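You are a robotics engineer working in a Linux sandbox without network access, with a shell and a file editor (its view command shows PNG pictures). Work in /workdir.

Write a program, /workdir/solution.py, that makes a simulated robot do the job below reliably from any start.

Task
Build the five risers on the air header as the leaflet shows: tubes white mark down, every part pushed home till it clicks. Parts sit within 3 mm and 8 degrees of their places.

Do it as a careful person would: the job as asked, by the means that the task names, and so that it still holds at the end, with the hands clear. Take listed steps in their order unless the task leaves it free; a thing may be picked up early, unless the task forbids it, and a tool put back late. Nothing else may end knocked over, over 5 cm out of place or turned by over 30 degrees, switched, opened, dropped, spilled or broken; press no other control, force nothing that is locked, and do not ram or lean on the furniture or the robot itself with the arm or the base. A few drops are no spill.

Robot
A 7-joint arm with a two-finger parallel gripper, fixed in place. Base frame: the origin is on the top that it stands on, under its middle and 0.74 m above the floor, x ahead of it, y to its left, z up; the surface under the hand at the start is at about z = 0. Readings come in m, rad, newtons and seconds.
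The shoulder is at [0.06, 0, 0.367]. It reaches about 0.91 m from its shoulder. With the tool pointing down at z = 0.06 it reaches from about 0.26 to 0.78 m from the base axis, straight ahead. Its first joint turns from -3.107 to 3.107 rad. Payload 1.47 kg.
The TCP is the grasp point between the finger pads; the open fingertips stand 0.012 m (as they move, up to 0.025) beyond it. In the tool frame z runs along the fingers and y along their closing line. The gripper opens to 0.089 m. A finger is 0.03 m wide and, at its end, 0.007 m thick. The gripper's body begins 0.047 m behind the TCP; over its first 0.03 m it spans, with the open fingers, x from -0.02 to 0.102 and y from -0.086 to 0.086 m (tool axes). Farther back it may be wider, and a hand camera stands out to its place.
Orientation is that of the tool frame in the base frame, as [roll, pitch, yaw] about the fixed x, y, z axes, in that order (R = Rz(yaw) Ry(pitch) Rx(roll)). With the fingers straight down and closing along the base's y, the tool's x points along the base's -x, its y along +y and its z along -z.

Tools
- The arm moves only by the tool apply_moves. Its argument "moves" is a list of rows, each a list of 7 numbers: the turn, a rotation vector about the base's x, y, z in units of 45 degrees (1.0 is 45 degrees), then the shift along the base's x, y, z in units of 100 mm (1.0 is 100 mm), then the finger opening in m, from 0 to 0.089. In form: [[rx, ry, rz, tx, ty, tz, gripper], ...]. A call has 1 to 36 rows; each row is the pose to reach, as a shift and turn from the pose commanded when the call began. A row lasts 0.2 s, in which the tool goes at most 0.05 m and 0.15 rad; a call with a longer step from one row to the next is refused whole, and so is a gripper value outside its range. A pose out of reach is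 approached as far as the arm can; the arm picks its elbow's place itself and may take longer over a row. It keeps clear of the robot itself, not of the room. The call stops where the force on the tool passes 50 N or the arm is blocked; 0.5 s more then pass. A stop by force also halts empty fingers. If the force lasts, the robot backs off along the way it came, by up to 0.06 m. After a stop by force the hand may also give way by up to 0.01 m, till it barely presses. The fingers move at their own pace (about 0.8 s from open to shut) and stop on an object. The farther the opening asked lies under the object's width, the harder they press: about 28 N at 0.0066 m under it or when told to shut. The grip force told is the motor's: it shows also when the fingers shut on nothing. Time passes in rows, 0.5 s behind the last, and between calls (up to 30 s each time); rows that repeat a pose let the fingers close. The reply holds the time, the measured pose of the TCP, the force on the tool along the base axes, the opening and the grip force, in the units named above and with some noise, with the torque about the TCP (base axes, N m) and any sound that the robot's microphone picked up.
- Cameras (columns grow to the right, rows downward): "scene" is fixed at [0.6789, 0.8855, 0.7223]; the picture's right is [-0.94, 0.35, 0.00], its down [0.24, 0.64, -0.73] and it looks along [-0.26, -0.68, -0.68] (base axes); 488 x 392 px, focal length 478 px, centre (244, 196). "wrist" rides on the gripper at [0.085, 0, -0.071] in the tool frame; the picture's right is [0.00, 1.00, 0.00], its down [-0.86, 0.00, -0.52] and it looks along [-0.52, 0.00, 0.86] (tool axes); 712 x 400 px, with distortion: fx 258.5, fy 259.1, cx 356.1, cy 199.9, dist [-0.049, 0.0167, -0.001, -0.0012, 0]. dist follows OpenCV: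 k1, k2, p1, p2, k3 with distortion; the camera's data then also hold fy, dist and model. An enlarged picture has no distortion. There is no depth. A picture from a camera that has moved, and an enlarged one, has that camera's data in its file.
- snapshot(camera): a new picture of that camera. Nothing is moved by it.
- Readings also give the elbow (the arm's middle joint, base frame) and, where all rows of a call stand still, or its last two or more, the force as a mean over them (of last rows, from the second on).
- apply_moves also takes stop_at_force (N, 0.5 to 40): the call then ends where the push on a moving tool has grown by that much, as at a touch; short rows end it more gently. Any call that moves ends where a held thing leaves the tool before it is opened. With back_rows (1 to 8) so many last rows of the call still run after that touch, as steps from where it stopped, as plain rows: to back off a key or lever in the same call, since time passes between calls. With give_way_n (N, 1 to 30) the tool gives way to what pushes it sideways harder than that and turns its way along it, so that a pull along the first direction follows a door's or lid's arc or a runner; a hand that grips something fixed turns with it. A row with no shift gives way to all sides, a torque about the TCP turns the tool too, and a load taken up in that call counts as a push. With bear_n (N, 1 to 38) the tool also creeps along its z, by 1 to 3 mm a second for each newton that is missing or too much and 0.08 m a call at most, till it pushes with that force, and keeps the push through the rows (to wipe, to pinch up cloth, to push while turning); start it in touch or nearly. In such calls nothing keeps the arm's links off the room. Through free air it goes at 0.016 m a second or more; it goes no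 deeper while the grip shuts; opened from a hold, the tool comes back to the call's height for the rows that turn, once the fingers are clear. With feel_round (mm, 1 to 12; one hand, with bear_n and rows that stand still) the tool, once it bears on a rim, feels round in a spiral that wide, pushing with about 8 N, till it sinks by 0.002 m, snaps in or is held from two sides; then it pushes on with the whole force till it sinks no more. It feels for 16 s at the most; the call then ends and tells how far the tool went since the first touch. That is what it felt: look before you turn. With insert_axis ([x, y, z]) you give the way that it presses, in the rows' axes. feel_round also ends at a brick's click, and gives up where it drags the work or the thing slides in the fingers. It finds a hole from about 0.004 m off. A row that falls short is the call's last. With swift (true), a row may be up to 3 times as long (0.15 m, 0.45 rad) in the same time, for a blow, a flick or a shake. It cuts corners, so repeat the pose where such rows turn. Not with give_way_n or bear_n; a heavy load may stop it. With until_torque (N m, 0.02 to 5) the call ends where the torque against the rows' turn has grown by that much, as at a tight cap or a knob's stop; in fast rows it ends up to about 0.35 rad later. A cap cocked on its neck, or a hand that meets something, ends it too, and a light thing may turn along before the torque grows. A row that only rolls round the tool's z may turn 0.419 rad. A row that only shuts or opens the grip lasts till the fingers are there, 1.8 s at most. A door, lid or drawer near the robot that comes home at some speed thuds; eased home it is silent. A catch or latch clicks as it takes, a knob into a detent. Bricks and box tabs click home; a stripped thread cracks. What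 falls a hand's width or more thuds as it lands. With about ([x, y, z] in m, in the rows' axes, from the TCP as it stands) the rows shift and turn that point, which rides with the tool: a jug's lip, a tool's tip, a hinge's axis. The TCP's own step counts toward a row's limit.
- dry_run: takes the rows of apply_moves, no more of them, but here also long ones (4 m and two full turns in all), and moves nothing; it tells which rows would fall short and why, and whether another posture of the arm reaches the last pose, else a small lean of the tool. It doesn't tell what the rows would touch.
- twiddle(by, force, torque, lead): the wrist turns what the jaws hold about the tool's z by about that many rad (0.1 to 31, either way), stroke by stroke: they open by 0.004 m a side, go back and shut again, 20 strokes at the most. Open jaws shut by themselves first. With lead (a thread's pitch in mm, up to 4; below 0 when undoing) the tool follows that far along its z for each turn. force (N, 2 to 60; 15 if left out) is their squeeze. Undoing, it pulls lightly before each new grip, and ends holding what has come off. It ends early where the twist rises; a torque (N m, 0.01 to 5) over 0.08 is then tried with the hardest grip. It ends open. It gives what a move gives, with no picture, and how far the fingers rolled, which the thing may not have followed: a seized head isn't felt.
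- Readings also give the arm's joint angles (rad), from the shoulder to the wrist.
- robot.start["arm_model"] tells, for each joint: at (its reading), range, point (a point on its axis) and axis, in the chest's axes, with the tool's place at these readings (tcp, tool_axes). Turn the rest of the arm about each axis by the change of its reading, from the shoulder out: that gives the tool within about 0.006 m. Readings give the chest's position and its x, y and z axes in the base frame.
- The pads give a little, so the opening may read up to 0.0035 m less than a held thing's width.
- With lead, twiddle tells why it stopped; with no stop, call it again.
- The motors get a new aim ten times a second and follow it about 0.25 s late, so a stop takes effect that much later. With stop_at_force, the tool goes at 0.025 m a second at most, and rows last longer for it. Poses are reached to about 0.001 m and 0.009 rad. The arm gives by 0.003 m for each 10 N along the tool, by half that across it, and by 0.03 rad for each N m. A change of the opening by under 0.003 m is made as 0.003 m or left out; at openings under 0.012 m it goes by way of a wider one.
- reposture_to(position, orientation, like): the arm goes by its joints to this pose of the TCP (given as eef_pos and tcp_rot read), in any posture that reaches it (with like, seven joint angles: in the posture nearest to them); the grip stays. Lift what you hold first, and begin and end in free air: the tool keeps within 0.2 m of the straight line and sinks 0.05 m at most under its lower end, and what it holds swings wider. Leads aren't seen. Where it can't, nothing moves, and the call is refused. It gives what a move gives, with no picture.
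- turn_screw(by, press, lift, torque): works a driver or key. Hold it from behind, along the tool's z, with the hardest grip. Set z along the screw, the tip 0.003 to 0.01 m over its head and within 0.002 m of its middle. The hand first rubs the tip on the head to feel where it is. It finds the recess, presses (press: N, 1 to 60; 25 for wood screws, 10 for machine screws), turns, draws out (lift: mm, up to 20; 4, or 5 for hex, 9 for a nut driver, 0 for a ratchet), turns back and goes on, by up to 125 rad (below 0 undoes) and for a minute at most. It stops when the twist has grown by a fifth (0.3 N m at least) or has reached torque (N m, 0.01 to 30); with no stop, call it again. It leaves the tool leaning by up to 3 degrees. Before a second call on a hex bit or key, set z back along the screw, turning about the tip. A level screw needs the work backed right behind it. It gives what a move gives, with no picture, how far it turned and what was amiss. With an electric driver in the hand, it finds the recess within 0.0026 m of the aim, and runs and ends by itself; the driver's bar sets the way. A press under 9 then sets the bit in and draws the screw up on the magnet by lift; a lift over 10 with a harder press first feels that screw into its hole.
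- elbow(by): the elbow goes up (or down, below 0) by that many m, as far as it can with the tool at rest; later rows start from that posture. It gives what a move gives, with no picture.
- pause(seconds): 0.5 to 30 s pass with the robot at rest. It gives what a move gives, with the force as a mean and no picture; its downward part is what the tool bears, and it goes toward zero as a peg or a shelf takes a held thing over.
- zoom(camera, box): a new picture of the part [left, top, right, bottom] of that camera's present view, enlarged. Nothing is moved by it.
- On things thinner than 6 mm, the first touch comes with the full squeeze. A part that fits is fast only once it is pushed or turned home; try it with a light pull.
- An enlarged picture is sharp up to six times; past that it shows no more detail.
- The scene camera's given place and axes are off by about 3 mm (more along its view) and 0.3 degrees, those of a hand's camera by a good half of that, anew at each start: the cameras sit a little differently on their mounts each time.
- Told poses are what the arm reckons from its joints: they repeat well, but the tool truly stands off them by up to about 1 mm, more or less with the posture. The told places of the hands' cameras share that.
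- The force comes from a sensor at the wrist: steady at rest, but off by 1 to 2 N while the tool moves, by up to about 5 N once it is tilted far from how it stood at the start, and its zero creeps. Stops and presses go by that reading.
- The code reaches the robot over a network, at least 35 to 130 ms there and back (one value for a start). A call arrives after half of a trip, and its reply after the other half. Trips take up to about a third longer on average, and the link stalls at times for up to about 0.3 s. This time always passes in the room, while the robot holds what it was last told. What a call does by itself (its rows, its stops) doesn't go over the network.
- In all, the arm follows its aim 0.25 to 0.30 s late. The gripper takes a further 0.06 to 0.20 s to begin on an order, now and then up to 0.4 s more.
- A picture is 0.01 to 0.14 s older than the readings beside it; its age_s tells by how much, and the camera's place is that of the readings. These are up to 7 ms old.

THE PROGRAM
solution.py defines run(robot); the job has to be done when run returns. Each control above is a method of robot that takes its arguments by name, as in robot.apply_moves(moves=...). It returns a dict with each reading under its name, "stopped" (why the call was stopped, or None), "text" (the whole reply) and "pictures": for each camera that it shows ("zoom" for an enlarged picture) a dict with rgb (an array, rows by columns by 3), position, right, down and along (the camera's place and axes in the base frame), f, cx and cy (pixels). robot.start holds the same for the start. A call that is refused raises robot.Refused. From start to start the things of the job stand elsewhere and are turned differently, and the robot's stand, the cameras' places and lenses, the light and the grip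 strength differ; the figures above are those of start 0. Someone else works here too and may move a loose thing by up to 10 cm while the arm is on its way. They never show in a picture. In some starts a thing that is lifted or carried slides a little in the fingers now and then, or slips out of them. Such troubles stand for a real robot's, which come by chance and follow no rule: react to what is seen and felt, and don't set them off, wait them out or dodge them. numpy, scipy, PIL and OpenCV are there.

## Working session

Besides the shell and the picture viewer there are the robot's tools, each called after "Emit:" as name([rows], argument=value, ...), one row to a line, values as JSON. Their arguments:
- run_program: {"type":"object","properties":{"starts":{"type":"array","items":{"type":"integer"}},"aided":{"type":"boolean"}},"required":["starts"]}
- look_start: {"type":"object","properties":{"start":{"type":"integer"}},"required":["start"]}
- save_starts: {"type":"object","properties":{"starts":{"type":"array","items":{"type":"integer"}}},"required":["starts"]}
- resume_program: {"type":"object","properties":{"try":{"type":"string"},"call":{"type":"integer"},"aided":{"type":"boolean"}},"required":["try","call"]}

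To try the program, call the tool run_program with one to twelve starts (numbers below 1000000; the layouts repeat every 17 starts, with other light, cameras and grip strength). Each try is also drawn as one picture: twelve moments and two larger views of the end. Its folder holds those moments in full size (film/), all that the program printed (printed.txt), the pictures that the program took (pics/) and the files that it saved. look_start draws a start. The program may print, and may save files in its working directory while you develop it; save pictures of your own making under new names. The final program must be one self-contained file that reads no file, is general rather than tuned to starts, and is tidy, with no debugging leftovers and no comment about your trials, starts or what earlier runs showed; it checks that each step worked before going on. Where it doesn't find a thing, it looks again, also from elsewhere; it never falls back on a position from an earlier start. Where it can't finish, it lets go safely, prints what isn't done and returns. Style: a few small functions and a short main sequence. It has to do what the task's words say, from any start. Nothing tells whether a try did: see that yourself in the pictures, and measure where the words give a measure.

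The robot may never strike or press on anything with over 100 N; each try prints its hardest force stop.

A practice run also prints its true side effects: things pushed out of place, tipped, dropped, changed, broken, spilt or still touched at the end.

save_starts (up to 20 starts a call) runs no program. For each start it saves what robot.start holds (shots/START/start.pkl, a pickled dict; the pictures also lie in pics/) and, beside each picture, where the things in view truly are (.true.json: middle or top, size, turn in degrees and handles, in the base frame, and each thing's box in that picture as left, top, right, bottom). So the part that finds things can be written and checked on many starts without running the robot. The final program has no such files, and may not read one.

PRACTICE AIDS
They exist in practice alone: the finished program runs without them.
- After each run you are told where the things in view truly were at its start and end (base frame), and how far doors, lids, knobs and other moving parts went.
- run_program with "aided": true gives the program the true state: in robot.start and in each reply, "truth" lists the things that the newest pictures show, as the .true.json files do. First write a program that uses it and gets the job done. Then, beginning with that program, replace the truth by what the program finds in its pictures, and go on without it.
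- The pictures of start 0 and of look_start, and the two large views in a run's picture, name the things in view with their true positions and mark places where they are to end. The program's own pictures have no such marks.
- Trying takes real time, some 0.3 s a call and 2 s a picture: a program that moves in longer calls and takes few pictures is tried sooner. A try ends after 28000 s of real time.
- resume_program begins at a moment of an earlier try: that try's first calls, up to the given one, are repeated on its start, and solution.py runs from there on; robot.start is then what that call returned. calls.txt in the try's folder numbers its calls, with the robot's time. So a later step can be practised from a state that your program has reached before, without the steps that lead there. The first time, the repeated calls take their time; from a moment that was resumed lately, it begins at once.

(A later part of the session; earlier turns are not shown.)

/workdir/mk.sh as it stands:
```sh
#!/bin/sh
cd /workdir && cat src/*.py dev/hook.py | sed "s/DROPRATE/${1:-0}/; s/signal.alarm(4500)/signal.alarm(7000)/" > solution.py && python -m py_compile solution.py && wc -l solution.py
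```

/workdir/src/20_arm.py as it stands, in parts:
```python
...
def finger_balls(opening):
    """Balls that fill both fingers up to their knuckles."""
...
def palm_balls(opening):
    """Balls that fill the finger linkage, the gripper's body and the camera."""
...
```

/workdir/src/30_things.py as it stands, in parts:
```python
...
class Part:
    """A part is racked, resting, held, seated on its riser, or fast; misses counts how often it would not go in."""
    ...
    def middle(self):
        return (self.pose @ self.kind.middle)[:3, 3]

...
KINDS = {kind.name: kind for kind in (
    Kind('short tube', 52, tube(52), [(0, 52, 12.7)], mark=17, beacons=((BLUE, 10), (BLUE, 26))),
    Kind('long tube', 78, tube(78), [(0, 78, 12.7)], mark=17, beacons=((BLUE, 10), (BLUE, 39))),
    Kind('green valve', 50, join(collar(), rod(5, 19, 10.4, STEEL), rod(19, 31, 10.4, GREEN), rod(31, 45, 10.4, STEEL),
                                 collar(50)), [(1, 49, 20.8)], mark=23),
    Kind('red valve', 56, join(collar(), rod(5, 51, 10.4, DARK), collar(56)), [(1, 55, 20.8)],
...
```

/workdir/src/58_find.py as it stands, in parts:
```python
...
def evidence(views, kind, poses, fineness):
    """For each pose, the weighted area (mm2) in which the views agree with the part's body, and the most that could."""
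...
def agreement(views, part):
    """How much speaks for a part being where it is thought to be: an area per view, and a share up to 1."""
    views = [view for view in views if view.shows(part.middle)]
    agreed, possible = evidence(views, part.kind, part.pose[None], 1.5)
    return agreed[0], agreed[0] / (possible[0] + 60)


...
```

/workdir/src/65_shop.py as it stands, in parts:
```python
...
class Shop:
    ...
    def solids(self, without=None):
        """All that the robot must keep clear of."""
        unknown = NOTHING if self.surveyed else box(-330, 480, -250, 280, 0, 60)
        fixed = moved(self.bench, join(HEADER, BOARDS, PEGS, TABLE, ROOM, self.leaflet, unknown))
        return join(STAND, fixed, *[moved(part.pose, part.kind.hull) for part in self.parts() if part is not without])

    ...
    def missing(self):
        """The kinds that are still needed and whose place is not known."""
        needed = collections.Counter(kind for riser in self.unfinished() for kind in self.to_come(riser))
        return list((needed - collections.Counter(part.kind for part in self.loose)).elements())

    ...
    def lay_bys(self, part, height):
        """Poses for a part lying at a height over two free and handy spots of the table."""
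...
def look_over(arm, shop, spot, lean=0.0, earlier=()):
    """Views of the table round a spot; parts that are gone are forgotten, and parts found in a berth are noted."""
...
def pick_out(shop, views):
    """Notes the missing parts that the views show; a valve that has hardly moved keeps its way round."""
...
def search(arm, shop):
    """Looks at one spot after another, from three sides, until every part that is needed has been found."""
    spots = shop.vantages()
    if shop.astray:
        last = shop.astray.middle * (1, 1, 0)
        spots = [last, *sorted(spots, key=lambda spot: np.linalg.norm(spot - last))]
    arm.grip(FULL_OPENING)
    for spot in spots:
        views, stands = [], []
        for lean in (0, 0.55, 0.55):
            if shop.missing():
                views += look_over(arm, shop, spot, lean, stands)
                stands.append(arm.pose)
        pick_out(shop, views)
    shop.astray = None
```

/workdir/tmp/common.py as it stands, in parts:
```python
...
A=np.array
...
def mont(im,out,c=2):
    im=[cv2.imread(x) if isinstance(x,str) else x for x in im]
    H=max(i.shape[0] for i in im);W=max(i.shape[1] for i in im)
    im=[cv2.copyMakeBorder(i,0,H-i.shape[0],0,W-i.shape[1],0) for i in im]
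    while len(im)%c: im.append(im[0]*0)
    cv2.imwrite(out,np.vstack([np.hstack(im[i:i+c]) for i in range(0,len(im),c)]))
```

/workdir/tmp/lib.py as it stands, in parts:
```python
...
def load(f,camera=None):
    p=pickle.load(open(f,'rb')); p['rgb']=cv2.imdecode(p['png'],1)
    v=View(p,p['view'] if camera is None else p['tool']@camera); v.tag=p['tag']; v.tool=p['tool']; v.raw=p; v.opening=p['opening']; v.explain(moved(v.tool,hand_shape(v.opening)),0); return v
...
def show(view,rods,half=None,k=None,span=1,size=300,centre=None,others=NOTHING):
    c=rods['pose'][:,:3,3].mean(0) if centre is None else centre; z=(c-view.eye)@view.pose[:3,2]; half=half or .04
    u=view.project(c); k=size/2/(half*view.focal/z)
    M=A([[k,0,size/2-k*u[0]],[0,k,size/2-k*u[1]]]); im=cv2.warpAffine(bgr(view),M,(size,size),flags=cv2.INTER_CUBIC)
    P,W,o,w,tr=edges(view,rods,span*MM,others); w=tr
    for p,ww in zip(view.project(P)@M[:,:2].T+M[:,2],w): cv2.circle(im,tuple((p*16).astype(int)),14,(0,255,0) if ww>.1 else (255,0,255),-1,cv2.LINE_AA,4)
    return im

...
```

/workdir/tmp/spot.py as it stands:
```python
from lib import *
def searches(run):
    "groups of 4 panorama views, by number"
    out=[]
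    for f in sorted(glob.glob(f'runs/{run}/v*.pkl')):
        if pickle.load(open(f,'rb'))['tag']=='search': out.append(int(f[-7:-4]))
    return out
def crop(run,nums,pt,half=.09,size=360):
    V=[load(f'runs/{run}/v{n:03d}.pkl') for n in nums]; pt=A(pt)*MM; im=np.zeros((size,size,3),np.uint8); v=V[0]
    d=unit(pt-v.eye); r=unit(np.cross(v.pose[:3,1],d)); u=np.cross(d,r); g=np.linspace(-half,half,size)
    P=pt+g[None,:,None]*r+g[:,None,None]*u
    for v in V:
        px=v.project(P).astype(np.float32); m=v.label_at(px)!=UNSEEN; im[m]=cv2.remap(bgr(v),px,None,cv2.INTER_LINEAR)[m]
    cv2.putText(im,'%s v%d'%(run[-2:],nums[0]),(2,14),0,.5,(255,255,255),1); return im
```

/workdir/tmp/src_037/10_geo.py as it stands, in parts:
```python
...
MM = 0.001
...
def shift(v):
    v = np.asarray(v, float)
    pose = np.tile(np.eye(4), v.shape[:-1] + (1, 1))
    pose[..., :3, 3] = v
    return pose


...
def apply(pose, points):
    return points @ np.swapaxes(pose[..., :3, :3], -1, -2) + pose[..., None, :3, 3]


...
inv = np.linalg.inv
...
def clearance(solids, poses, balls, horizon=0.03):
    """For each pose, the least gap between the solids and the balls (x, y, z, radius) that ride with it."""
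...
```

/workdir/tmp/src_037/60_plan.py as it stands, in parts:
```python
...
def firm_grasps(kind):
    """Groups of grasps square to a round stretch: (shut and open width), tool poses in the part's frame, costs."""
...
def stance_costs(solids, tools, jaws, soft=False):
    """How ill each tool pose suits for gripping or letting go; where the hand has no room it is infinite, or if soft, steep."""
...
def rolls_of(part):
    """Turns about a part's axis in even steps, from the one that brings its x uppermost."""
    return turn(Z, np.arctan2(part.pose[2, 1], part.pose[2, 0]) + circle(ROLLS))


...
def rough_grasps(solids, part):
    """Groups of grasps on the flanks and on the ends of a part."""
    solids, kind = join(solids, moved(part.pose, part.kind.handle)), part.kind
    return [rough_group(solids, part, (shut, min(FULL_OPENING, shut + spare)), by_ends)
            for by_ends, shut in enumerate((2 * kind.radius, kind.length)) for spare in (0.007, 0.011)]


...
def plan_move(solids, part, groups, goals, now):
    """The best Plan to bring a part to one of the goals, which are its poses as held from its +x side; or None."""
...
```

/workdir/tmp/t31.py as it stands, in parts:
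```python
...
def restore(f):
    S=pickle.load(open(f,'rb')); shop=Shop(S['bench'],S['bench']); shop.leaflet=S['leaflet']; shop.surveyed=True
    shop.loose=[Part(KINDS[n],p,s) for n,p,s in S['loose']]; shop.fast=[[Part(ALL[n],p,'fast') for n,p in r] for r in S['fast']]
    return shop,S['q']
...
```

View /workdir/tmp/a.png

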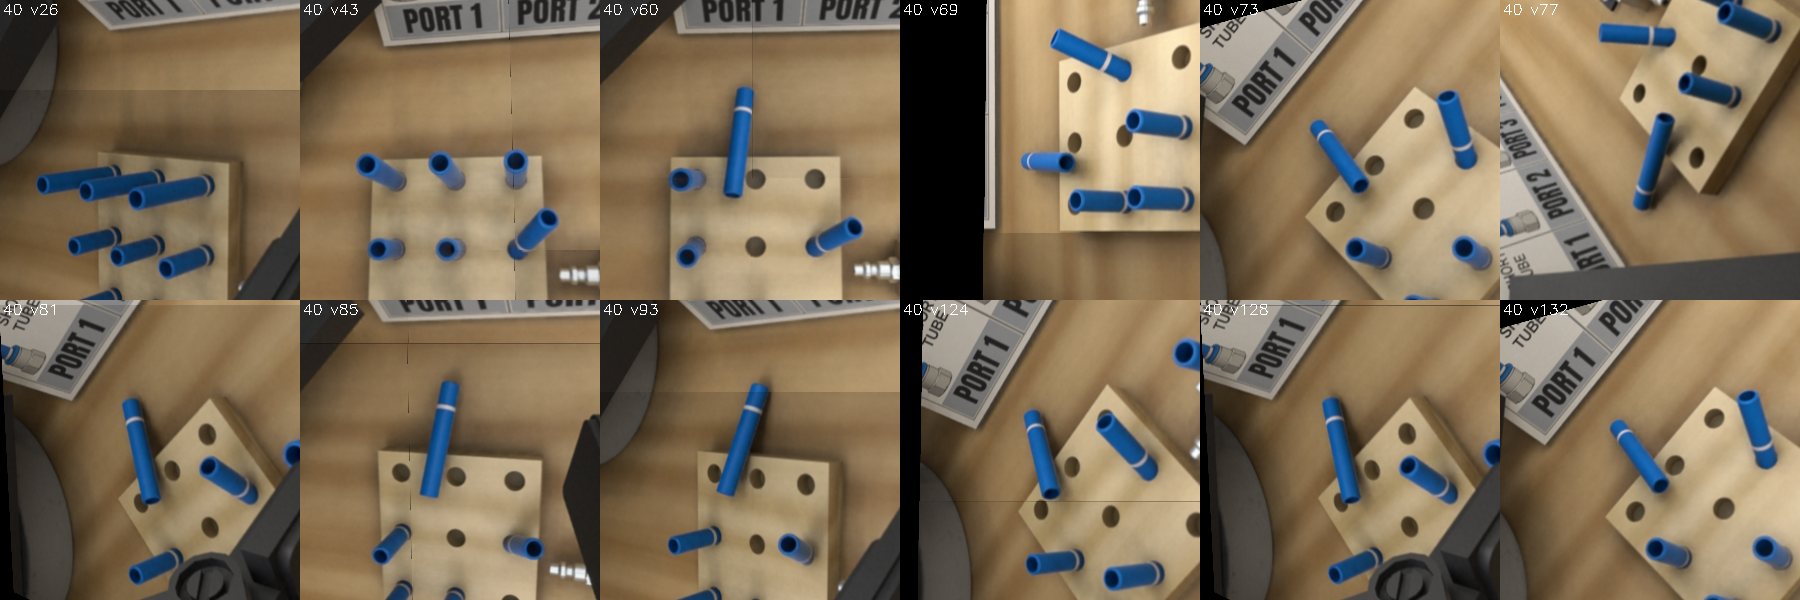

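```bash
cd /workdir && export OMP_NUM_THREADS=1 OPENBLAS_NUM_THREADS=1 && cat > tmp/t33.py <<'EOF'
from spot import *
from t31 import restore
import lib
run='037_start40'
def job(groups):
    shop,q=restore(f'runs/{run}/s244.pkl')
    shop.loose=[p for p in shop.loose if not ('tube' in p.kind.name and p.state=='resting')]
    V=[load(f'runs/{run}/v{n:03d}.pkl') for g in groups for n in range(g,g+4)]
    out=str([k.name for k in shop.missing()]); n=len(shop.loose); t=time.time()
    pick_out(shop,V); out+=' %.0f s'%(time.time()-t); ims=[]
    for p in shop.loose[n:]:
        out+='\n  %s %s t%.1f'%(p.kind.name,(p.middle*1000).round(1),np.degrees(np.arccos(p.pose[2,2])))
        for v in V: v.unexplained=v.labels.copy()
        for g in range(3):
            v=max(V[4*g:4*g+4],key=lambda v:evidence([v],p.kind,p.pose[None],1)[1][0]); ims.append(show(v,p.rods,.05,size=250))
        t=time.time()
        grasps=firm_grasps(p.kind)+rough_grasps(shop.solids(p),p)
        plan=plan_move(shop.solids(p),p,grasps,shop.lay_bys(p,.0015),q); out+=' plan %s %.0f s'%(plan and round(plan.cost,1),time.time()-t)
    return out,ims
if __name__=='__main__':
    from multiprocessing import Pool
    with Pool(2) as pool: R=pool.map(job,[(60,73,81),(60,77,85)],1)
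    for r in R: print(r[0])
    mont([im for r in R for im in r[1]],'tmp/a.png',6)
EOF
python tmp/t33.py
```

```text
['short tube', 'long tube'] 9 s
  long tube [ 101.7 -206.3   19.8] t68.3 plan 4.3 2 s
  short tube [  99.2 -291.1   34.3] t28.7 plan 3.1 2 s
['short tube', 'long tube'] 10 s
  long tube [ 102.1 -205.5   19.5] t68.6 plan 3.9 2 s
  short tube [ 103.9 -294.5   31. ] t18.3 plan 6.1 2 s
```

View /workdir/tmp/a.png

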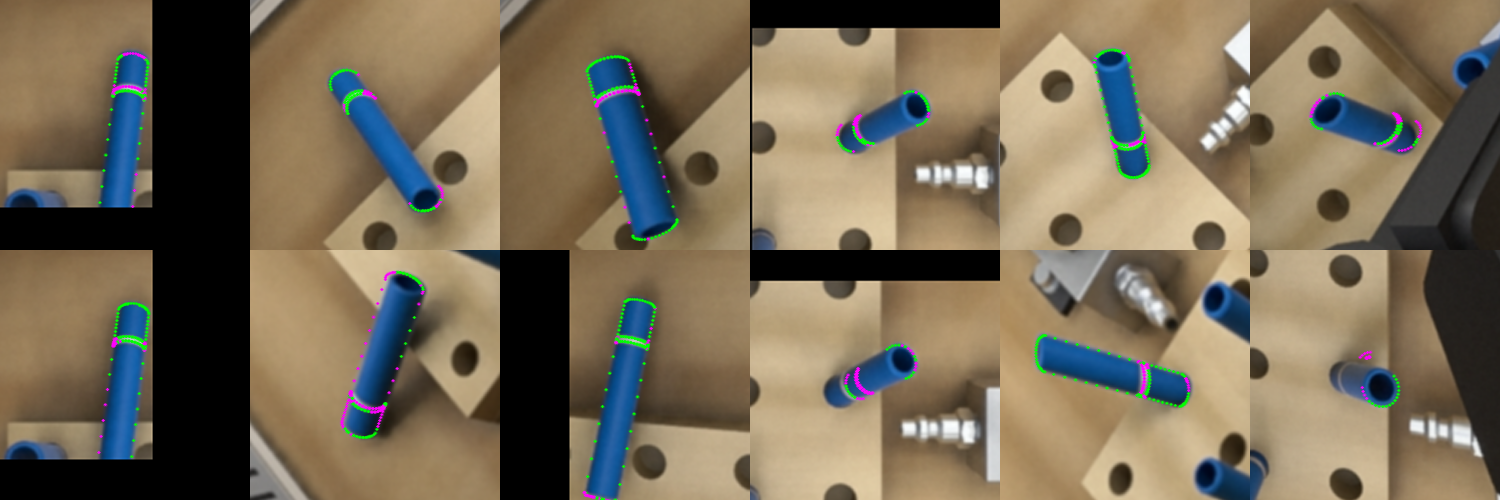

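```bash
cd /workdir && python - <<'EOF'
s=open('src/65_shop.py').read()
old="""        for lean in (0, 0.55, 0.55):
            if shop.missing():
                views += look_over(arm, shop, spot, lean, stands)
                stands.append(arm.pose)
"""
new="""        while shop.missing() and len(stands) < 3:
            views += look_over(arm, shop, spot, 0.55 if stands else 0, stands)
            stands.append(arm.pose)
"""
assert old in s
open('src/65_shop.py','w').write(s.replace(old,new))
EOF
./mk.sh 0.25; rm -rf tmp/src_038; cp -r src tmp/src_038; df -h /workdir | tail -1; cat tmp/sum.py
```

```text
1855 solution.py
/dev/vda        252G  4.7G   77G   6% /
import sys,re,glob
for d in sorted(glob.glob('runs/'+sys.argv[1]+'*')):
    L=[l.rstrip() for l in open(d+'/log.txt')]
    print('#####',d); cur=''; shown=False; n=0; felt=0; tf=0; peaks=[]
    for l in [l for l,p in zip(L,[""]+L) if l!=p and "SETBACK in move_aside" not in l]:
        body=l[9:]
        if body.startswith('==') or body.startswith('search'): cur=l; shown=False
        odd=False
        if 'TRACE FAILED' in l: tf+=1; continue
        if 'in FELT' in l:
            felt+=1; v=[float(x) for x in re.search(r'\[(.*?)\]',l).group(1).split()]
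            odd=max(abs(v[0]),abs(v[1]))>2
        m=re.search(r'peak (\d+) (.*)',l)
        if m: peaks.append(int(m.group(1))); odd=m.group(2)!='click'
        m=re.search(r'look v\d+ (\w+) .*?\[(.*?)\]\[(.*?)\] share ([\d.-]+)',l)
        if m:
            s=[abs(float(x)) for x in m.group(2).split()]; r=[abs(float(x)) for x in m.group(3).split()]
            odd=float(m.group(4))<.3 or max(s)>3.2 or max(r[:2])>(30 if m.group(1)=='resting' else 8) or r[2]>15
        if body.startswith('    '): odd=bool(re.search('thud|left the tool|force on the tool passed|blocked|50 N|crack',l))
        if any(k in body for k in ('SETBACK','EXC','END','move aside','sight v','still missing','Error','DROP')) or (body.startswith('search [') ) or ('found' in body and n>0): odd=True
        if body.startswith('=='): n+=1
        if odd:
            if not shown and cur!=l: print(cur[:100])
            shown=True; print(l[:210])
    print('felt',felt,'tracefail',tf,'peaks',min(peaks or [0]),max(peaks or [0]))
```

Emit:
run_program(starts=[70,77,82,90])

```text
start 70: the program ran to its end; ended at 2206 s after 1599 calls; force stops 0; side effects: none; picture: runs/038_start70/film.png
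truly, at the start (base frame, m): short blue tube middle [0.617, 0.39, 0.031], turned -135.0 degrees; green-banded check valve middle [0.4, 0.19, 0.01], turned 115.0 degrees; short blue tube middle [0.589, 0.361, 0.031], turned -135.0 degrees; push-in gauge middle [0.202, -0.168, 0.032], turned 162.0 degrees; long blue tube middle [0.681, 0.326, 0.044], turned -135.0 degrees; red-handled valve middle [0.569, 0.14, 0.012], turned 97.0 degrees; short blue tube middle [0.561, 0.333, 0.031], turned -135.0 degrees; push-in coupler middle [0.291, -0.231, 0.01], turned -39.0 degrees; yellow dust plug middle [0.184, -0.083, 0.02], turned -68.0 degrees; long blue tube middle [0.653, 0.298, 0.044], turned -135.0 degrees; black end cap middle [0.438, 0.116, 0.01], turned 77.0 degrees; long blue tube middle [0.624, 0.269, 0.044], turned -135.0 degrees; red-handled valve middle [0.289, -0.147, 0.013], turned -128.0 degrees; short blue tube middle [0.649, 0.358, 0.031], turned -135.0 degrees; push-in coupler middle [0.28, 0.172, 0.01], turned 37.0 degrees; yellow dust plug middle [0.493, 0.066, 0.01], turned 4.0 degrees
truly, at the end (base frame, m): short blue tube middle [0.375, 0.106, 0.164], turned -11.0 degrees; green-banded check valve middle [0.523, 0.255, 0.097], turned -156.0 degrees; short blue tube middle [0.325, 0.057, 0.132], turned 64.0 degrees; push-in gauge middle [0.523, 0.255, 0.164], turned 123.0 degrees; long blue tube middle [0.424, 0.156, 0.075], turned -4.0 degrees; red-handled valve middle [0.469, 0.21, 0.126], turned -136.0 degrees; push-in coupler middle [0.375, 0.106, 0.204], turned -121.0 degrees; yellow dust plug middle [0.375, 0.106, 0.236], turned -58.0 degrees; long blue tube middle [0.474, 0.205, 0.075], turned 16.0 degrees; black end cap middle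 [0.424, 0.156, 0.111], turned 47.0 degrees; long blue tube middle [0.375, 0.106, 0.075], turned -135.0 degrees; red-handled valve middle [0.37, 0.111, 0.126], turned -136.0 degrees; short blue tube middle [0.474, 0.205, 0.164], turned -59.0 degrees; push-in coupler middle [0.474, 0.205, 0.204], turned 123.0 degrees; yellow dust plug middle [0.474, 0.205, 0.236], turned 28.0 degrees; short blue tube middle [0.523, 0.255, 0.132], turned -93.0 degrees
setback: the part slipped out of the fingers
setback: the part slipped out of the fingers
setback: the part slipped out of the fingers
setback: the part slipped out of the fingers
setback: the part slipped out of the fingers
setback: the part slipped out of the fingers
setback: the part slipped out of the fingers
setback: the part slipped out of the fingers
setback: the part slipped out of the fingers
setback: the part slipped out of the fingers
setback: the part slipped out of the fingers
setback: the part slipped out of the fingers
setback: the part slipped out of the fingers

start 77: the program ran to its end; ended at 1815 s after 1234 calls; force stops 0; side effects: none; picture: runs/038_start77/film.png
truly, at the start (base frame, m): short blue tube middle [0.688, 0.46, 0.031], turned -135.0 degrees; green-banded check valve middle [0.297, 0.201, 0.01], turned 67.0 degrees; short blue tube middle [0.66, 0.432, 0.031], turned -135.0 degrees; push-in gauge middle [0.477, 0.057, 0.022], turned 107.0 degrees; long blue tube middle [0.752, 0.397, 0.044], turned -135.0 degrees; red-handled valve middle [0.376, 0.286, 0.01], turned 102.0 degrees; short blue tube middle [0.631, 0.404, 0.031], turned -135.0 degrees; push-in coupler middle [0.59, 0.219, 0.01], turned -30.0 degrees; yellow dust plug middle [0.272, 0.049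, 0.02], turned 104.0 degrees; long blue tube middle [0.723, 0.368, 0.044], turned -135.0 degrees; black end cap middle [0.34, 0.023, 0.02], turned -109.0 degrees; long blue tube middle [0.695, 0.34, 0.044], turned -135.0 degrees; red-handled valve middle [0.35, -0.117, 0.012], turned 76.0 degrees; short blue tube middle [0.72, 0.429, 0.031], turned -135.0 degrees; push-in coupler middle [0.175, 0.075, 0.01], turned -169.0 degrees; yellow dust plug middle [0.172, 0.216, 0.01], turned 49.0 degrees
truly, at the end (base frame, m): short blue tube middle [0.544, 0.276, 0.164], turned -141.0 degrees; green-banded check valve middle [0.594, 0.325, 0.097], turned 77.0 degrees; short blue tube middle [0.594, 0.325, 0.132], turned -123.0 degrees; push-in gauge middle [0.594, 0.325, 0.164], turned -84.0 degrees; long blue tube middle [0.544, 0.276, 0.075], turned -138.0 degrees; red-handled valve middle [0.441, 0.181, 0.126], turned -134.0 degrees; short blue tube middle [0.594, 0.325, 0.062], turned -117.0 degrees; push-in coupler middle [0.445, 0.177, 0.204], turned -114.0 degrees; yellow dust plug middle [0.445, 0.177, 0.236], turned -45.0 degrees; long blue tube middle [0.495, 0.226, 0.075], turned -126.0 degrees; black end cap middle [0.495, 0.226, 0.111], turned 51.0 degrees; long blue tube middle [0.445, 0.177, 0.075], turned 11.0 degrees; red-handled valve middle [0.54, 0.28, 0.126], turned -135.0 degrees; short blue tube middle [0.445, 0.177, 0.164], turned 93.0 degrees; push-in coupler middle [0.544, 0.276, 0.204], turned 39.0 degrees; yellow dust plug middle [0.544, 0.276, 0.236], turned -168.0 degrees
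setback: the part slipped out of the fingers
setback: the part slipped out of the fingers
setback: the part slipped out of the fingers
setback: the part slipped out of the fingers
setback: the part slipped out of the fingers
setback: the part slipped out of the fingers
setback: the part slipped out of the fingers

start 82: the program ran to its end; ended at 1633 s after 1133 calls; force stops 0; side effects: none; picture: runs/038_start82/film.png
truly, at the start (base frame, m): short blue tube middle [0.812, -0.161, 0.031], turned -180.0 degrees; green-banded check valve middle [0.125, -0.211, 0.02], turned 161.0 degrees; short blue tube middle [0.772, -0.161, 0.031], turned -180.0 degrees; push-in gauge middle [0.228, -0.402, 0.022], turned 133.0 degrees; long blue tube middle [0.812, -0.251, 0.044], turned -180.0 degrees; red-handled valve middle [0.3, -0.11, 0.012], turned 38.0 degrees; short blue tube middle [0.732, -0.161, 0.031], turned -180.0 degrees; push-in coupler middle [0.444, -0.117, 0.01], turned -85.0 degrees; yellow dust plug middle [0.35, -0.101, 0.01], turned -87.0 degrees; long blue tube middle [0.772, -0.251, 0.044], turned -180.0 degrees; black end cap middle [0.254, -0.25, 0.02], turned -59.0 degrees; long blue tube middle [0.732, -0.251, 0.044], turned -180.0 degrees; red-handled valve middle [0.093, -0.314, 0.01], turned 71.0 degrees; short blue tube middle [0.812, -0.206, 0.031], turned -180.0 degrees; push-in coupler middle [0.436, -0.236, 0.012], turned 55.0 degrees; yellow dust plug middle [0.525, -0.106, 0.01], turned 137.0 degrees
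truly, at the end (base frame, m): green-banded check valve middle [0.65, -0.19, 0.097], turned -129.0 degrees; short blue tube middle [0.65, -0.19, 0.132], turned 174.0 degrees; push-in gauge middle [0.65, -0.19, 0.164], turned -64.0 degrees; long blue tube middle [0.58, -0.19, 0.075], turned 20.0 degrees; red-handled valve middle [0.44, -0.183, 0.126], turned 178.0 degrees; push-in coupler middle [0.58, -0.19, 0.204], turned 30.0 degrees; yellow dust plug middle [0.58, -0.19, 0.236], turned 51.0 degrees; long blue tube middle [0.51, -0.19, 0.075], turned -169.0 degrees; black end cap middle [0.51, -0.19, 0.111], turned 0.0 degrees; long blue tube middle [0.44, -0.19, 0.075], turned 61.0 degrees; red-handled valve middle [0.58, -0.183, 0.126], turned -179.0 degrees; push-in coupler middle [0.44, -0.19, 0.204], turned 163.0 degrees; yellow dust plug middle [0.44, -0.19, 0.236], turned 133.0 degrees; short blue tube middle [0.37, -0.19, 0.132], turned 35.0 degrees; white flow valve middle [0.37, -0.184, 0.097], turned 180.0 degrees; bronze silencer middle [0.37, -0.19, 0.168], turned -79.0 degrees
setback: the part slipped out of the fingers
setback: the part slipped out of the fingers
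setback: the part slipped out of the fingers
setback: the part slipped out of the fingers
setback: the coupler has to be taken another way

start 90: the program ran to its end; ended at 2635 s after 1946 calls; force stops 0; side effects: none; picture: runs/038_start90/film.png
truly, at the start (base frame, m): short blue tube middle [0.617, 0.39, 0.031], turned -135.0 degrees; green-banded check valve middle [0.281, 0.106, 0.01], turned -178.0 degrees; short blue tube middle [0.589, 0.361, 0.031], turned -135.0 degrees; push-in gauge middle [0.177, 0.094, 0.022], turned 24.0 degrees; long blue tube middle [0.681, 0.326, 0.044], turned -135.0 degrees; red-handled valve middle [0.397, 0.266, 0.012], turned 65.0 degrees; short blue tube middle [0.561, 0.333, 0.031], turned -135.0 degrees; push-in coupler middle [0.191, -0.254, 0.01], turned 91.0 degrees; yellow dust plug middle [0.189, 0.16, 0.01], turned 62.0 degrees; long blue tube middle [0.653, 0.298, 0.044], turned -135.0 degrees; black end cap middle [0.343, 0.153, 0.01], turned 34.0 degrees; long blue tube middle [0.624, 0.269, 0.044], turned -135.0 degrees; red-handled valve middle [0.296, -0.158, 0.012], turned 80.0 degrees; short blue tube middle [0.649, 0.358, 0.031], turned -135.0 degrees; push-in coupler middle [0.484, 0.052, 0.01], turned 16.0 degrees; yellow dust plug middle [0.245, -0.066, 0.02], turned 42.0 degrees
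truly, at the end (base frame, m): short blue tube middle [0.474, 0.205, 0.164], turned 91.0 degrees; green-banded check valve middle [0.523, 0.255, 0.097], turned -156.0 degrees; short blue tube middle [0.523, 0.255, 0.132], turned -134.0 degrees; push-in gauge middle [0.523, 0.255, 0.164], turned 127.0 degrees; long blue tube middle [0.375, 0.106, 0.075], turned 136.0 degrees; red-handled valve middle [0.469, 0.21, 0.126], turned -135.0 degrees; short blue tube middle [0.325, 0.057, 0.062], turned 72.0 degrees; push-in coupler middle [0.191, -0.254, 0.01], turned 91.0 degrees; yellow dust plug middle [0.324, 0.437, 0.01], turned -44.0 degrees; long blue tube middle [0.424, 0.156, 0.075], turned -5.0 degrees; black end cap middle [0.424, 0.156, 0.111], turned 32.0 degrees; long blue tube middle [0.474, 0.205, 0.075], turned 145.0 degrees; red-handled valve middle [0.37, 0.111, 0.126], turned -135.0 degrees; short blue tube middle [0.582, 0.273, 0.014], turned 18.0 degrees; push-in coupler middle [0.474, 0.205, 0.204], turned -165.0 degrees; yellow dust plug middle [0.474, 0.205, 0.236], turned 116.0 degrees
setback: the part slipped out of the fingers
setback: the part slipped out of the fingers
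setback: the part slipped out of the fingers
setback: the part slipped out of the fingers
setback: the long tube is not where it was thought to be
setback: the red valve is not where it was thought to be
setback: the part slipped out of the fingers
setback: the part slipped out of the fingers
setback: the short tube is not where it was thought to be
setback: the short tube is not where it was thought to be
setback: the short tube is not where it was thought to be
setback: the short tube is not where it was thought to be
setback: the short tube is not where it was thought to be
setback: the part slipped out of the fingers
setback: the part slipped out of the fingers
setback: the short tube cannot be reached
setback: the short tube cannot be reached
setback: the short tube cannot be reached
setback: the short tube cannot be reached
setback: the short tube cannot be reached
setback: the short tube cannot be reached
setback: the short tube cannot be reached
setback: the part slipped out of the fingers
setback: the short tube cannot be reached
setback: the short tube cannot be reached
setback: the short tube cannot be reached
setback: the short tube cannot be reached
setback: the short tube cannot be reached
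setback: the short tube cannot be reached
setback: the short tube cannot be reached
setback: the short tube cannot be reached
setback: the short tube cannot be reached
setback: the short tube cannot be reached
setback: the short tube cannot be reached
setback: the short tube cannot be reached
not done on port 4: short tube, coupler, dust plug
not done on port 5: short tube, silencer
```

```bash
cd /workdir; python tmp/sum.py 038_start90 | cut -c1-200 | head -150
```

```text
##### runs/038_start90
  78  70 == P1 short tube
  95  85   DROP (practice) short tube [523.8 253.8  83.4]
  96  86 SETBACK in add_part the part slipped out of the fingers
  96  86 search ['short tube']
 109 104   sight v046 berth seated short tube [522.6 255.   63.6] share 0.53
 153 152 == P2 long tube
 166 164   DROP (practice) long tube [516.4 181.9  87.9]
 168 165 SETBACK in add_part the part slipped out of the fingers
 168 165 search ['long tube']
 202 191   found long tube [515 181  39] t0
 239 223 == P3 long tube
 247 230   DROP (practice) long tube [652.6 298.3  94.6]
 248 231 SETBACK in add_part the part slipped out of the fingers
 248 231 search ['long tube']
 260 248   sight v076 berth racked long tube [650.7 299.2  44.1] share 0.59
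 293 280 == P4 long tube
 307 295   DROP (practice) long tube [509.1 145.   84.4]
 309 296 SETBACK in add_part the part slipped out of the fingers
 309 296 search ['long tube']
 333 322   sight v093 berth resting long tube [374.9 105.7  91.1] share 0.35
 333 322 == P4 long tube
 334 322   move aside ['long tube']
 343 327   look v096 resting long tube [ 0. -0. -0.][ 0.  0. -0.] share 0.02
 343 327 SETBACK in add_part the long tube is not where it was thought to be
 343 327 search ['long tube']
 372 357   found long tube [513  93   7] t90
 372 357 == P4 long tube
 417 379   in FELT [ 4.2 -1.1 -4.2] F [-3.3, 2.2, 8.5]
 575 491 == P3 end cap
 582 499   look v123 resting end cap [0. 0. 0.][0. 0. 0.] share 0.25
 634 538 == P2 red valve
 639 543   look v127 resting red valve [ 0.7 14.9  0.7][ -0.2  -0.3 -11.1] share 0.13
 639 543 SETBACK in add_part the red valve is not where it was thought to be
 639 543 search ['red valve']
 673 570   found red valve [358 315  11] t90
 673 570 == P2 red valve
 700 589   look v141 held red valve [ 0.1 -0.1 -0.5][-0. -0.  0.] share 0.20
 728 593   in FELT [-0.4  2.9 -2.4] F [-9.1, -0.9, 6.3]
 760 618 == P4 red valve
 775 630   DROP (practice) red valve [ 280.3 -148.7   92.2]
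 777 631 SETBACK in add_part the part slipped out of the fingers
 777 631 search ['red valve']
 799 656   found red valve [ 308 -307   11] t90
 799 656 == P4 red valve
 823 676   look v161 fast long tube [0. 0. 0.][0. 0. 0.] share 0.25
 853 705 == P1 short tube
 863 716   DROP (practice) short tube [522.1 254.9 184.2]
 865 717 SETBACK in add_part the part slipped out of the fingers
 865 717 search ['short tube']
 875 733   sight v171 berth seated short tube [522.6 255.  133.6] share 0.27
 876 733   sight v171 berth seated short tube [473.4 205.2 165.6] share 0.37
 876 733 == P1 short tube
 880 739   look v174 seated short tube [-0.  0.  0.][ 0.  0. -0.] share 0.01
 880 739 SETBACK in add_part the short tube is not where it was thought to be
 880 739 search ['short tube']
 923 794   sight v198 berth seated short tube [374.9 105.7 165.6] share 0.35
 955 827 == P5 short tube
 962 834   look v203 seated short tube [-0.  0.  0.][-0. -0. -0.] share 0.02
 962 834 SETBACK in add_part the short tube is not where it was thought to be
 962 834 search ['short tube']
1006 893   sight v227 berth seated short tube [374.9 105.7 165.6] share 0.38
1006 893 == P5 short tube
1011 898   look v228 seated short tube [-0.  0. -0.][-0. -0. -0.] share 0.02
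1011 898 SETBACK in add_part the short tube is not where it was thought to be
1011 898 search ['short tube']
1057 957   sight v252 berth seated short tube [374.9 105.7 165.6] share 0.38
1057 957 == P5 short tube
1063 962   look v253 seated short tube [-0.  0.  0.][-0. -0. -0.] share 0.02
1063 962 SETBACK in add_part the short tube is not where it was thought to be
1063 962 search ['short tube']
1098 1007   sight v273 berth seated short tube [374.9 105.7 165.6] share 0.31
1130 1048   sight v287 berth racked short tube [558.6 334.1  31.1] share 0.32
1142 1063   sight v296 berth racked short tube [558.6 334.1  31.1] share 0.45
1149 1072   look v298 racked short tube [ 0.  0. -0.][ 0. -0.  0.] share 0.01
1149 1072 SETBACK in add_part the short tube is not where it was thought to be
1167 1099   found short tube [1131  155    7] t90
1179 1109   DROP (practice) short tube [614.3 304.1  95.9]
1180 1110 SETBACK in add_part the part slipped out of the fingers
1202 1135   found short tube [582 272  14] t107
1203 1135   move aside ['gauge', 'dust plug']
1222 1147   DROP (practice) gauge [183.  202.1  84.6]
1224 1148 SETBACK in add_part the part slipped out of the fingers
1230 1157   sight v327 known resting dust plug [189.6 158.7   9.6] share 0.07
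1243 1173   found gauge [191 170  22] t180; dust plug [192 138  10] t0
1243 1173   move aside ['gauge', 'dust plug']
1303 1231   found gauge [578  68  21] t91
1429 1321   move aside ['short tube', 'short tube']
1433 1321 SETBACK in add_part the short tube cannot be reached
1469 1347   found short tube [582 272  14] t109
1470 1347   move aside ['short tube', 'short tube']
1475 1347 SETBACK in add_part the short tube cannot be reached
1508 1373   found short tube [582 272  14] t110
1509 1373   move aside ['short tube', 'short tube']
1514 1373 SETBACK in add_part the short tube cannot be reached
1551 1399   found short tube [582 272  14] t108
1551 1399   move aside ['short tube', 'short tube']
1556 1399 SETBACK in add_part the short tube cannot be reached
1588 1425   found short tube [582 272  14] t108
1588 1425   move aside ['short tube', 'short tube']
1594 1425 SETBACK in add_part the short tube cannot be reached
1627 1452   found short tube [582 272  14] t109
1627 1452   move aside ['short tube', 'short tube']
1633 1452 SETBACK in add_part the short tube cannot be reached
1661 1478   found short tube [582 272  14] t107
1704 1519   move aside ['short tube', 'short tube']
1708 1519 SETBACK in add_part the short tube cannot be reached
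1734 1545   found short tube [582 272  14] t108
1749 1556   DROP (practice) dust plug [404.8 281.7 201. ]
1750 1557 SETBACK in add_part the part slipped out of the fingers
1772 1587   found dust plug [324 436  10] t180
1813 1625   move aside ['short tube', 'short tube']
1818 1625 SETBACK in add_part the short tube cannot be reached
1846 1653   found short tube [582 272  14] t108
1847 1653   move aside ['short tube', 'short tube']
1851 1653 SETBACK in add_part the short tube cannot be reached
1880 1680   found short tube [582 272  14] t108
1881 1680   move aside ['short tube', 'short tube']
1885 1680 SETBACK in add_part the short tube cannot be reached
1916 1708   found short tube [582 272  14] t108
1916 1708   move aside ['short tube', 'short tube']
1921 1708 SETBACK in add_part the short tube cannot be reached
1952 1735   found short tube [582 272  14] t108
1952 1735   move aside ['short tube', 'short tube']
1958 1735 SETBACK in add_part the short tube cannot be reached
1992 1765   found short tube [582 272  14] t108
1992 1765   move aside ['short tube', 'short tube']
1997 1765 SETBACK in add_part the short tube cannot be reached
2029 1795   found short tube [582 272  14] t107
2029 1795   move aside ['short tube', 'short tube']
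2034 1795 SETBACK in add_part the short tube cannot be reached
2067 1824   found short tube [582 272  14] t108
2067 1824   move aside ['short tube', 'short tube']
2072 1824 SETBACK in add_part the short tube cannot be reached
2099 1848   found short tube [582 272  14] t107
2099 1848   move aside ['short tube', 'short tube']
2104 1848 SETBACK in add_part the short tube cannot be reached
2134 1877   found short tube [582 272  14] t108
2134 1877   move aside ['short tube', 'short tube']
2140 1877 SETBACK in add_part the short tube cannot be reached
2171 1906   found short tube [582 272  14] t108
2172 1906   move aside ['short tube', 'short tube']
2177 1906 SETBACK in add_part the short tube cannot be reached
2210 1934   found short tube [582 272  14] t107
2210 1934   move aside ['short tube', 'short tube']
2215 1934 SETBACK in add_part the short tube cannot be reached
2215 1934 END [0, 0, 0, 3, 2] sim 2615
felt 5 tracefail 0 peaks 13 30
```

View /workdir/runs/038_start90/film.png

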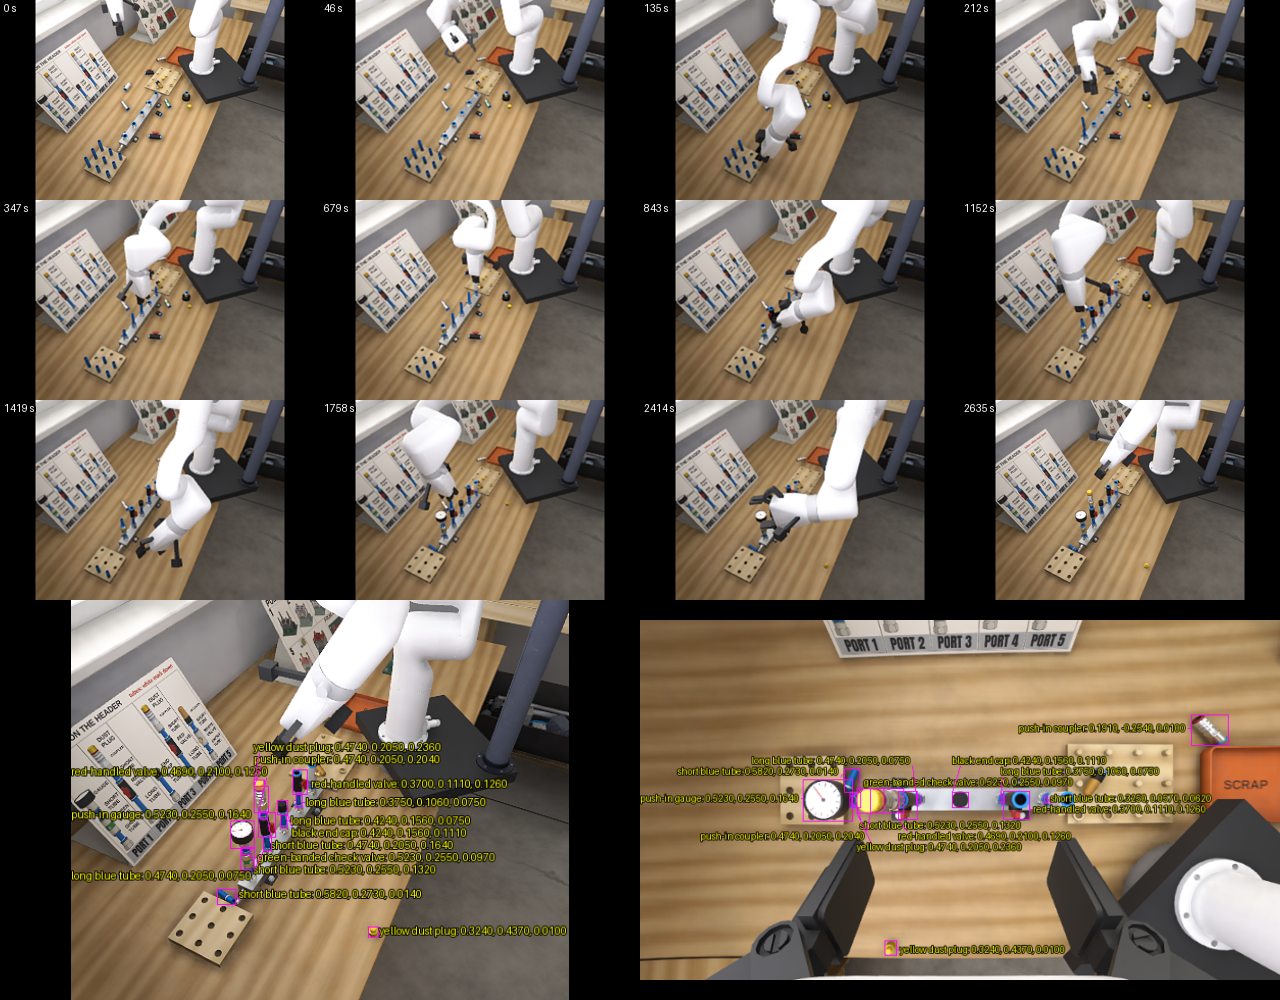

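```bash
cd /workdir && export OMP_NUM_THREADS=1 OPENBLAS_NUM_THREADS=1 && ls runs/038_start90/s*.pkl | tr '\n' ' ' && cat > tmp/t34.py <<'EOF'
from spot import *
from t31 import restore
run='038_start90'; ims=[]
for n,p,k in [(171,[522.6,255,133.6],0),(171,[473.4,205.2,165.6],0),(198,[374.9,105.7,165.6],0),(227,[374.9,105.7,165.6],0),(252,[374.9,105.7,165.6],0),(287,[558.6,334.1,31.1],0),(296,[558.6,334.1,31.1],0),(93,[374.9,105.7,91.1],1),(46,[522.6,255,63.6],0),(76,[650.7,299.2,44.1],1)]:
    v=load(f'runs/{run}/v{n:03d}.pkl'); kind=KINDS[('short tube','long tube')[k]]
    part=Part(kind,shift(A(p)*MM-kind.length/2*Z)); im=show(v,part.rods,.06,size=300); cv2.putText(im,str(n),(2,14),0,.5,(255,255,255),1); ims.append(im)
    print(n,agreement([v],part))
S=searches(run)
for n in (S[-12],S[-8]): ims.append(crop(run,range(n,n+4),[582,272,14],.08,300))
mont(ims,'tmp/a.png',6)
EOF
python tmp/t34.py
```

```text
runs/038_start90/s070.pkl runs/038_start90/s086.pkl runs/038_start90/s104.pkl runs/038_start90/s1063.pkl runs/038_start90/s1072.pkl runs/038_start90/s1099.pkl runs/038_start90/s1110.pkl runs/038_start90/s1135.pkl runs/038_start90/s1148.pkl runs/038_start90/s115.pkl runs/038_start90/s1173.pkl runs/038_start90/s1198.pkl runs/038_start90/s1231.pkl runs/038_start90/s1287.pkl runs/038_start90/s1321.pkl runs/038_start90/s1347.pkl runs/038_start90/s1373.pkl runs/038_start90/s1399.pkl runs/038_start90/s1425.pkl runs/038_start90/s1452.pkl runs/038_start90/s1478.pkl runs/038_start90/s1519.pkl runs/038_start90/s152.pkl runs/038_start90/s1545.pkl runs/038_start90/s1557.pkl runs/038_start90/s1587.pkl runs/038_start90/s1625.pkl runs/038_start90/s165.pkl runs/038_start90/s1653.pkl runs/038_start90/s1680.pkl runs/038_start90/s1708.pkl runs/038_start90/s1735.pkl runs/038_start90/s1765.pkl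 runs/038_start90/s1795.pkl runs/038_start90/s1824.pkl runs/038_start90/s1848.pkl runs/038_start90/s1877.pkl runs/038_start90/s1906.pkl runs/038_start90/s191.pkl runs/038_start90/s1934.pkl runs/038_start90/s223.pkl runs/038_start90/s231.pkl runs/038_start90/s248.pkl runs/038_start90/s280.pkl runs/038_start90/s296.pkl runs/038_start90/s322.pkl runs/038_start90/s327.pkl runs/038_start90/s357.pkl runs/038_start90/s394.pkl runs/038_start90/s437.pkl runs/038_start90/s491.pkl runs/038_start90/s538.pkl runs/038_start90/s543.pkl runs/038_start90/s570.pkl runs/038_start90/s618.pkl runs/038_start90/s631.pkl runs/038_start90/s656.pkl runs/038_start90/s705.pkl runs/038_start90/s717.pkl runs/038_start90/s733.pkl runs/038_start90/s739.pkl runs/038_start90/s794.pkl runs/038_start90/s827.pkl runs/038_start90/s834.pkl runs/038_start90/s893.pkl runs/038_start90/s898.pkl runs/038_start90/s957.pkl runs/038_start90/s962.pkl 171 (np.float64(-265.64806086232244), np.float64(-0.35800736429184354))
171 (np.float64(-165.99890288649016), np.float64(-0.3163107365988586))
198 (np.float64(-106.89500971136437), np.float64(-0.45470471405500423))
227 (np.float64(-112.37419648794277), np.float64(-0.42786073513633793))
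252 (np.float64(-114.25881456346), np.float64(-0.4677209790234006))
287 (np.float64(130.29638235930554), np.float64(0.07851850697591643))
296 (np.float64(-331.85879928093965), np.float64(-0.6571559218460775))
93 (np.float64(-1913.8767493729224), np.float64(-0.7673700110424932))
46 (np.float64(926.3995262293196), np.float64(0.5820095053983866))
76 (np.float64(951.2568686577373), np.float64(0.6937942266736761))
```

View /workdir/tmp/a.png

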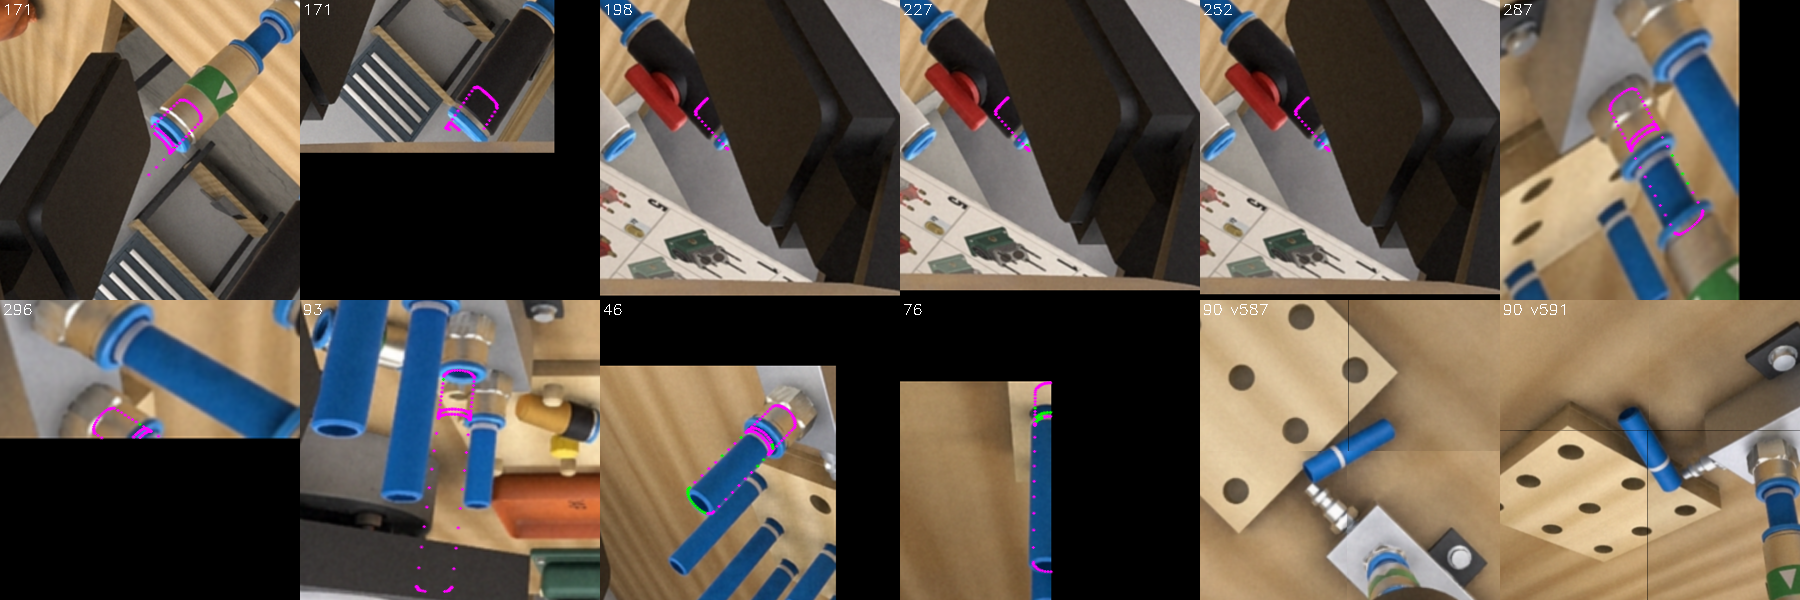

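```bash
cd /workdir && export OMP_NUM_THREADS=1 OPENBLAS_NUM_THREADS=1 && cat > tmp/t35.py <<'EOF'
from spot import *
from t31 import restore
import lib
for f in ('s1135','s1347'):
    shop,q=restore(f'runs/038_start90/{f}.pkl')
    part=min([p for p in shop.loose if p.kind.name=='short tube'],key=lambda p:np.linalg.norm(p.middle-A([.582,.272,.014])))
    print(f,[ (p.kind.name,(apply(inv(shop.bench),p.middle[None])[0]*1000).round()) for p in shop.loose if 'tube' in p.kind.name],[len(r) for r in shop.fast])
    print((apply(inv(shop.bench)@part.pose,A([[0,0,0],[0,0,.052]]))*1000).round(1))
    S=shop.solids(part)
    G=rough_grasps(S,part)
    for jaws,grasps,costs in G:
        if not len(grasps): print(jaws,'none'); continue
        T=part.pose@rolls_of(part)@grasps[:,None]
        soft=stance_costs(S,T,jaws,True); hard=stance_costs(S,T,jaws)
        i=np.unravel_index(np.argmin(soft+costs[:,None]),soft.shape); t=T[i]
        print(np.round(jaws,4),len(grasps),'soft',soft.min().round(1),'hard',hard.min(),'cost',costs[i[0]].round(1),'gap',clearance(S,t,np.r_[finger_balls(jaws[0]),finger_balls(jaws[1])]),'room',clearance(S,t,palm_balls(jaws[1])),'z',(inv(shop.bench)@t)[:3,2].round(2),'y',(inv(shop.bench)@t)[:3,1].round(2))
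    for h in (.0015,.009): print(plan_move(S,part,firm_grasps(part.kind)+G,shop.lay_bys(part,h),q) is not None)
EOF
python tmp/t35.py
```

```text
s1135 [('short tube', array([-301.,  -30.,   31.])), ('short tube', array([-496.,  503.,    7.])), ('short tube', array([-194.,   30.,   14.]))] [4, 3, 3, 3, 3]
[[-200.9    6.3   21.4]
 [-187.    54.     5.8]]
[0.013 0.02 ] 6 soft 17.4 hard inf cost 5.9 gap -0.002228628844022751 room 0.006593408167362213 z [-0.47 -0.79 -0.4 ] y [-0.8   0.19  0.57]
[0.013 0.024] 9 soft 16.9 hard inf cost 3.3 gap -0.002117342673242092 room 0.008251341328024863 z [-0.6  -0.67 -0.44] y [-0.78  0.37  0.5 ]
[0.052 0.059] 12 soft 10.7 hard inf cost 5.2 gap -0.0007485466860234738 room 0.015339842110872269 z [ 0.32 -0.45 -0.84] y [-0.47 -0.84  0.27]
[0.052 0.063] 12 soft 9.1 hard inf cost 5.2 gap -2.0205974578857422e-05 room 0.03 z [ 0.28 -0.43 -0.86] y [ 0.47  0.84 -0.27]
False
False
s1347 [('short tube', array([-496.,  503.,    7.]))] [5, 4, 3, 3, 3]
[[-470.4  500.7    7.3]
 [-522.2  505.5    7.3]]
[0.013 0.02 ] 12 soft 276.4 hard inf cost 3.6 gap -0.017059646546840668 room -0.023850563645362855 z [-0.52  0.75 -0.41] y [0.05 0.51 0.86]
[0.013 0.024] 12 soft 276.4 hard inf cost 3.6 gap -0.016721650958061218 room -0.024806033551692964 z [-0.52  0.75 -0.4 ] y [0.04 0.49 0.87]
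[0.052 0.059] 12 soft 295.4 hard inf cost 5.2 gap -0.02716817706823349 room -0.006150186836719515 z [-0.41  0.74 -0.54] y [ 0.91  0.33 -0.25]
[0.052 0.063] 12 soft 294.9 hard inf cost 5.3 gap -0.019267812728881836 room -0.04600155907869339 z [-0.4   0.82 -0.41] y [-0.91 -0.3   0.29]
False
False
```

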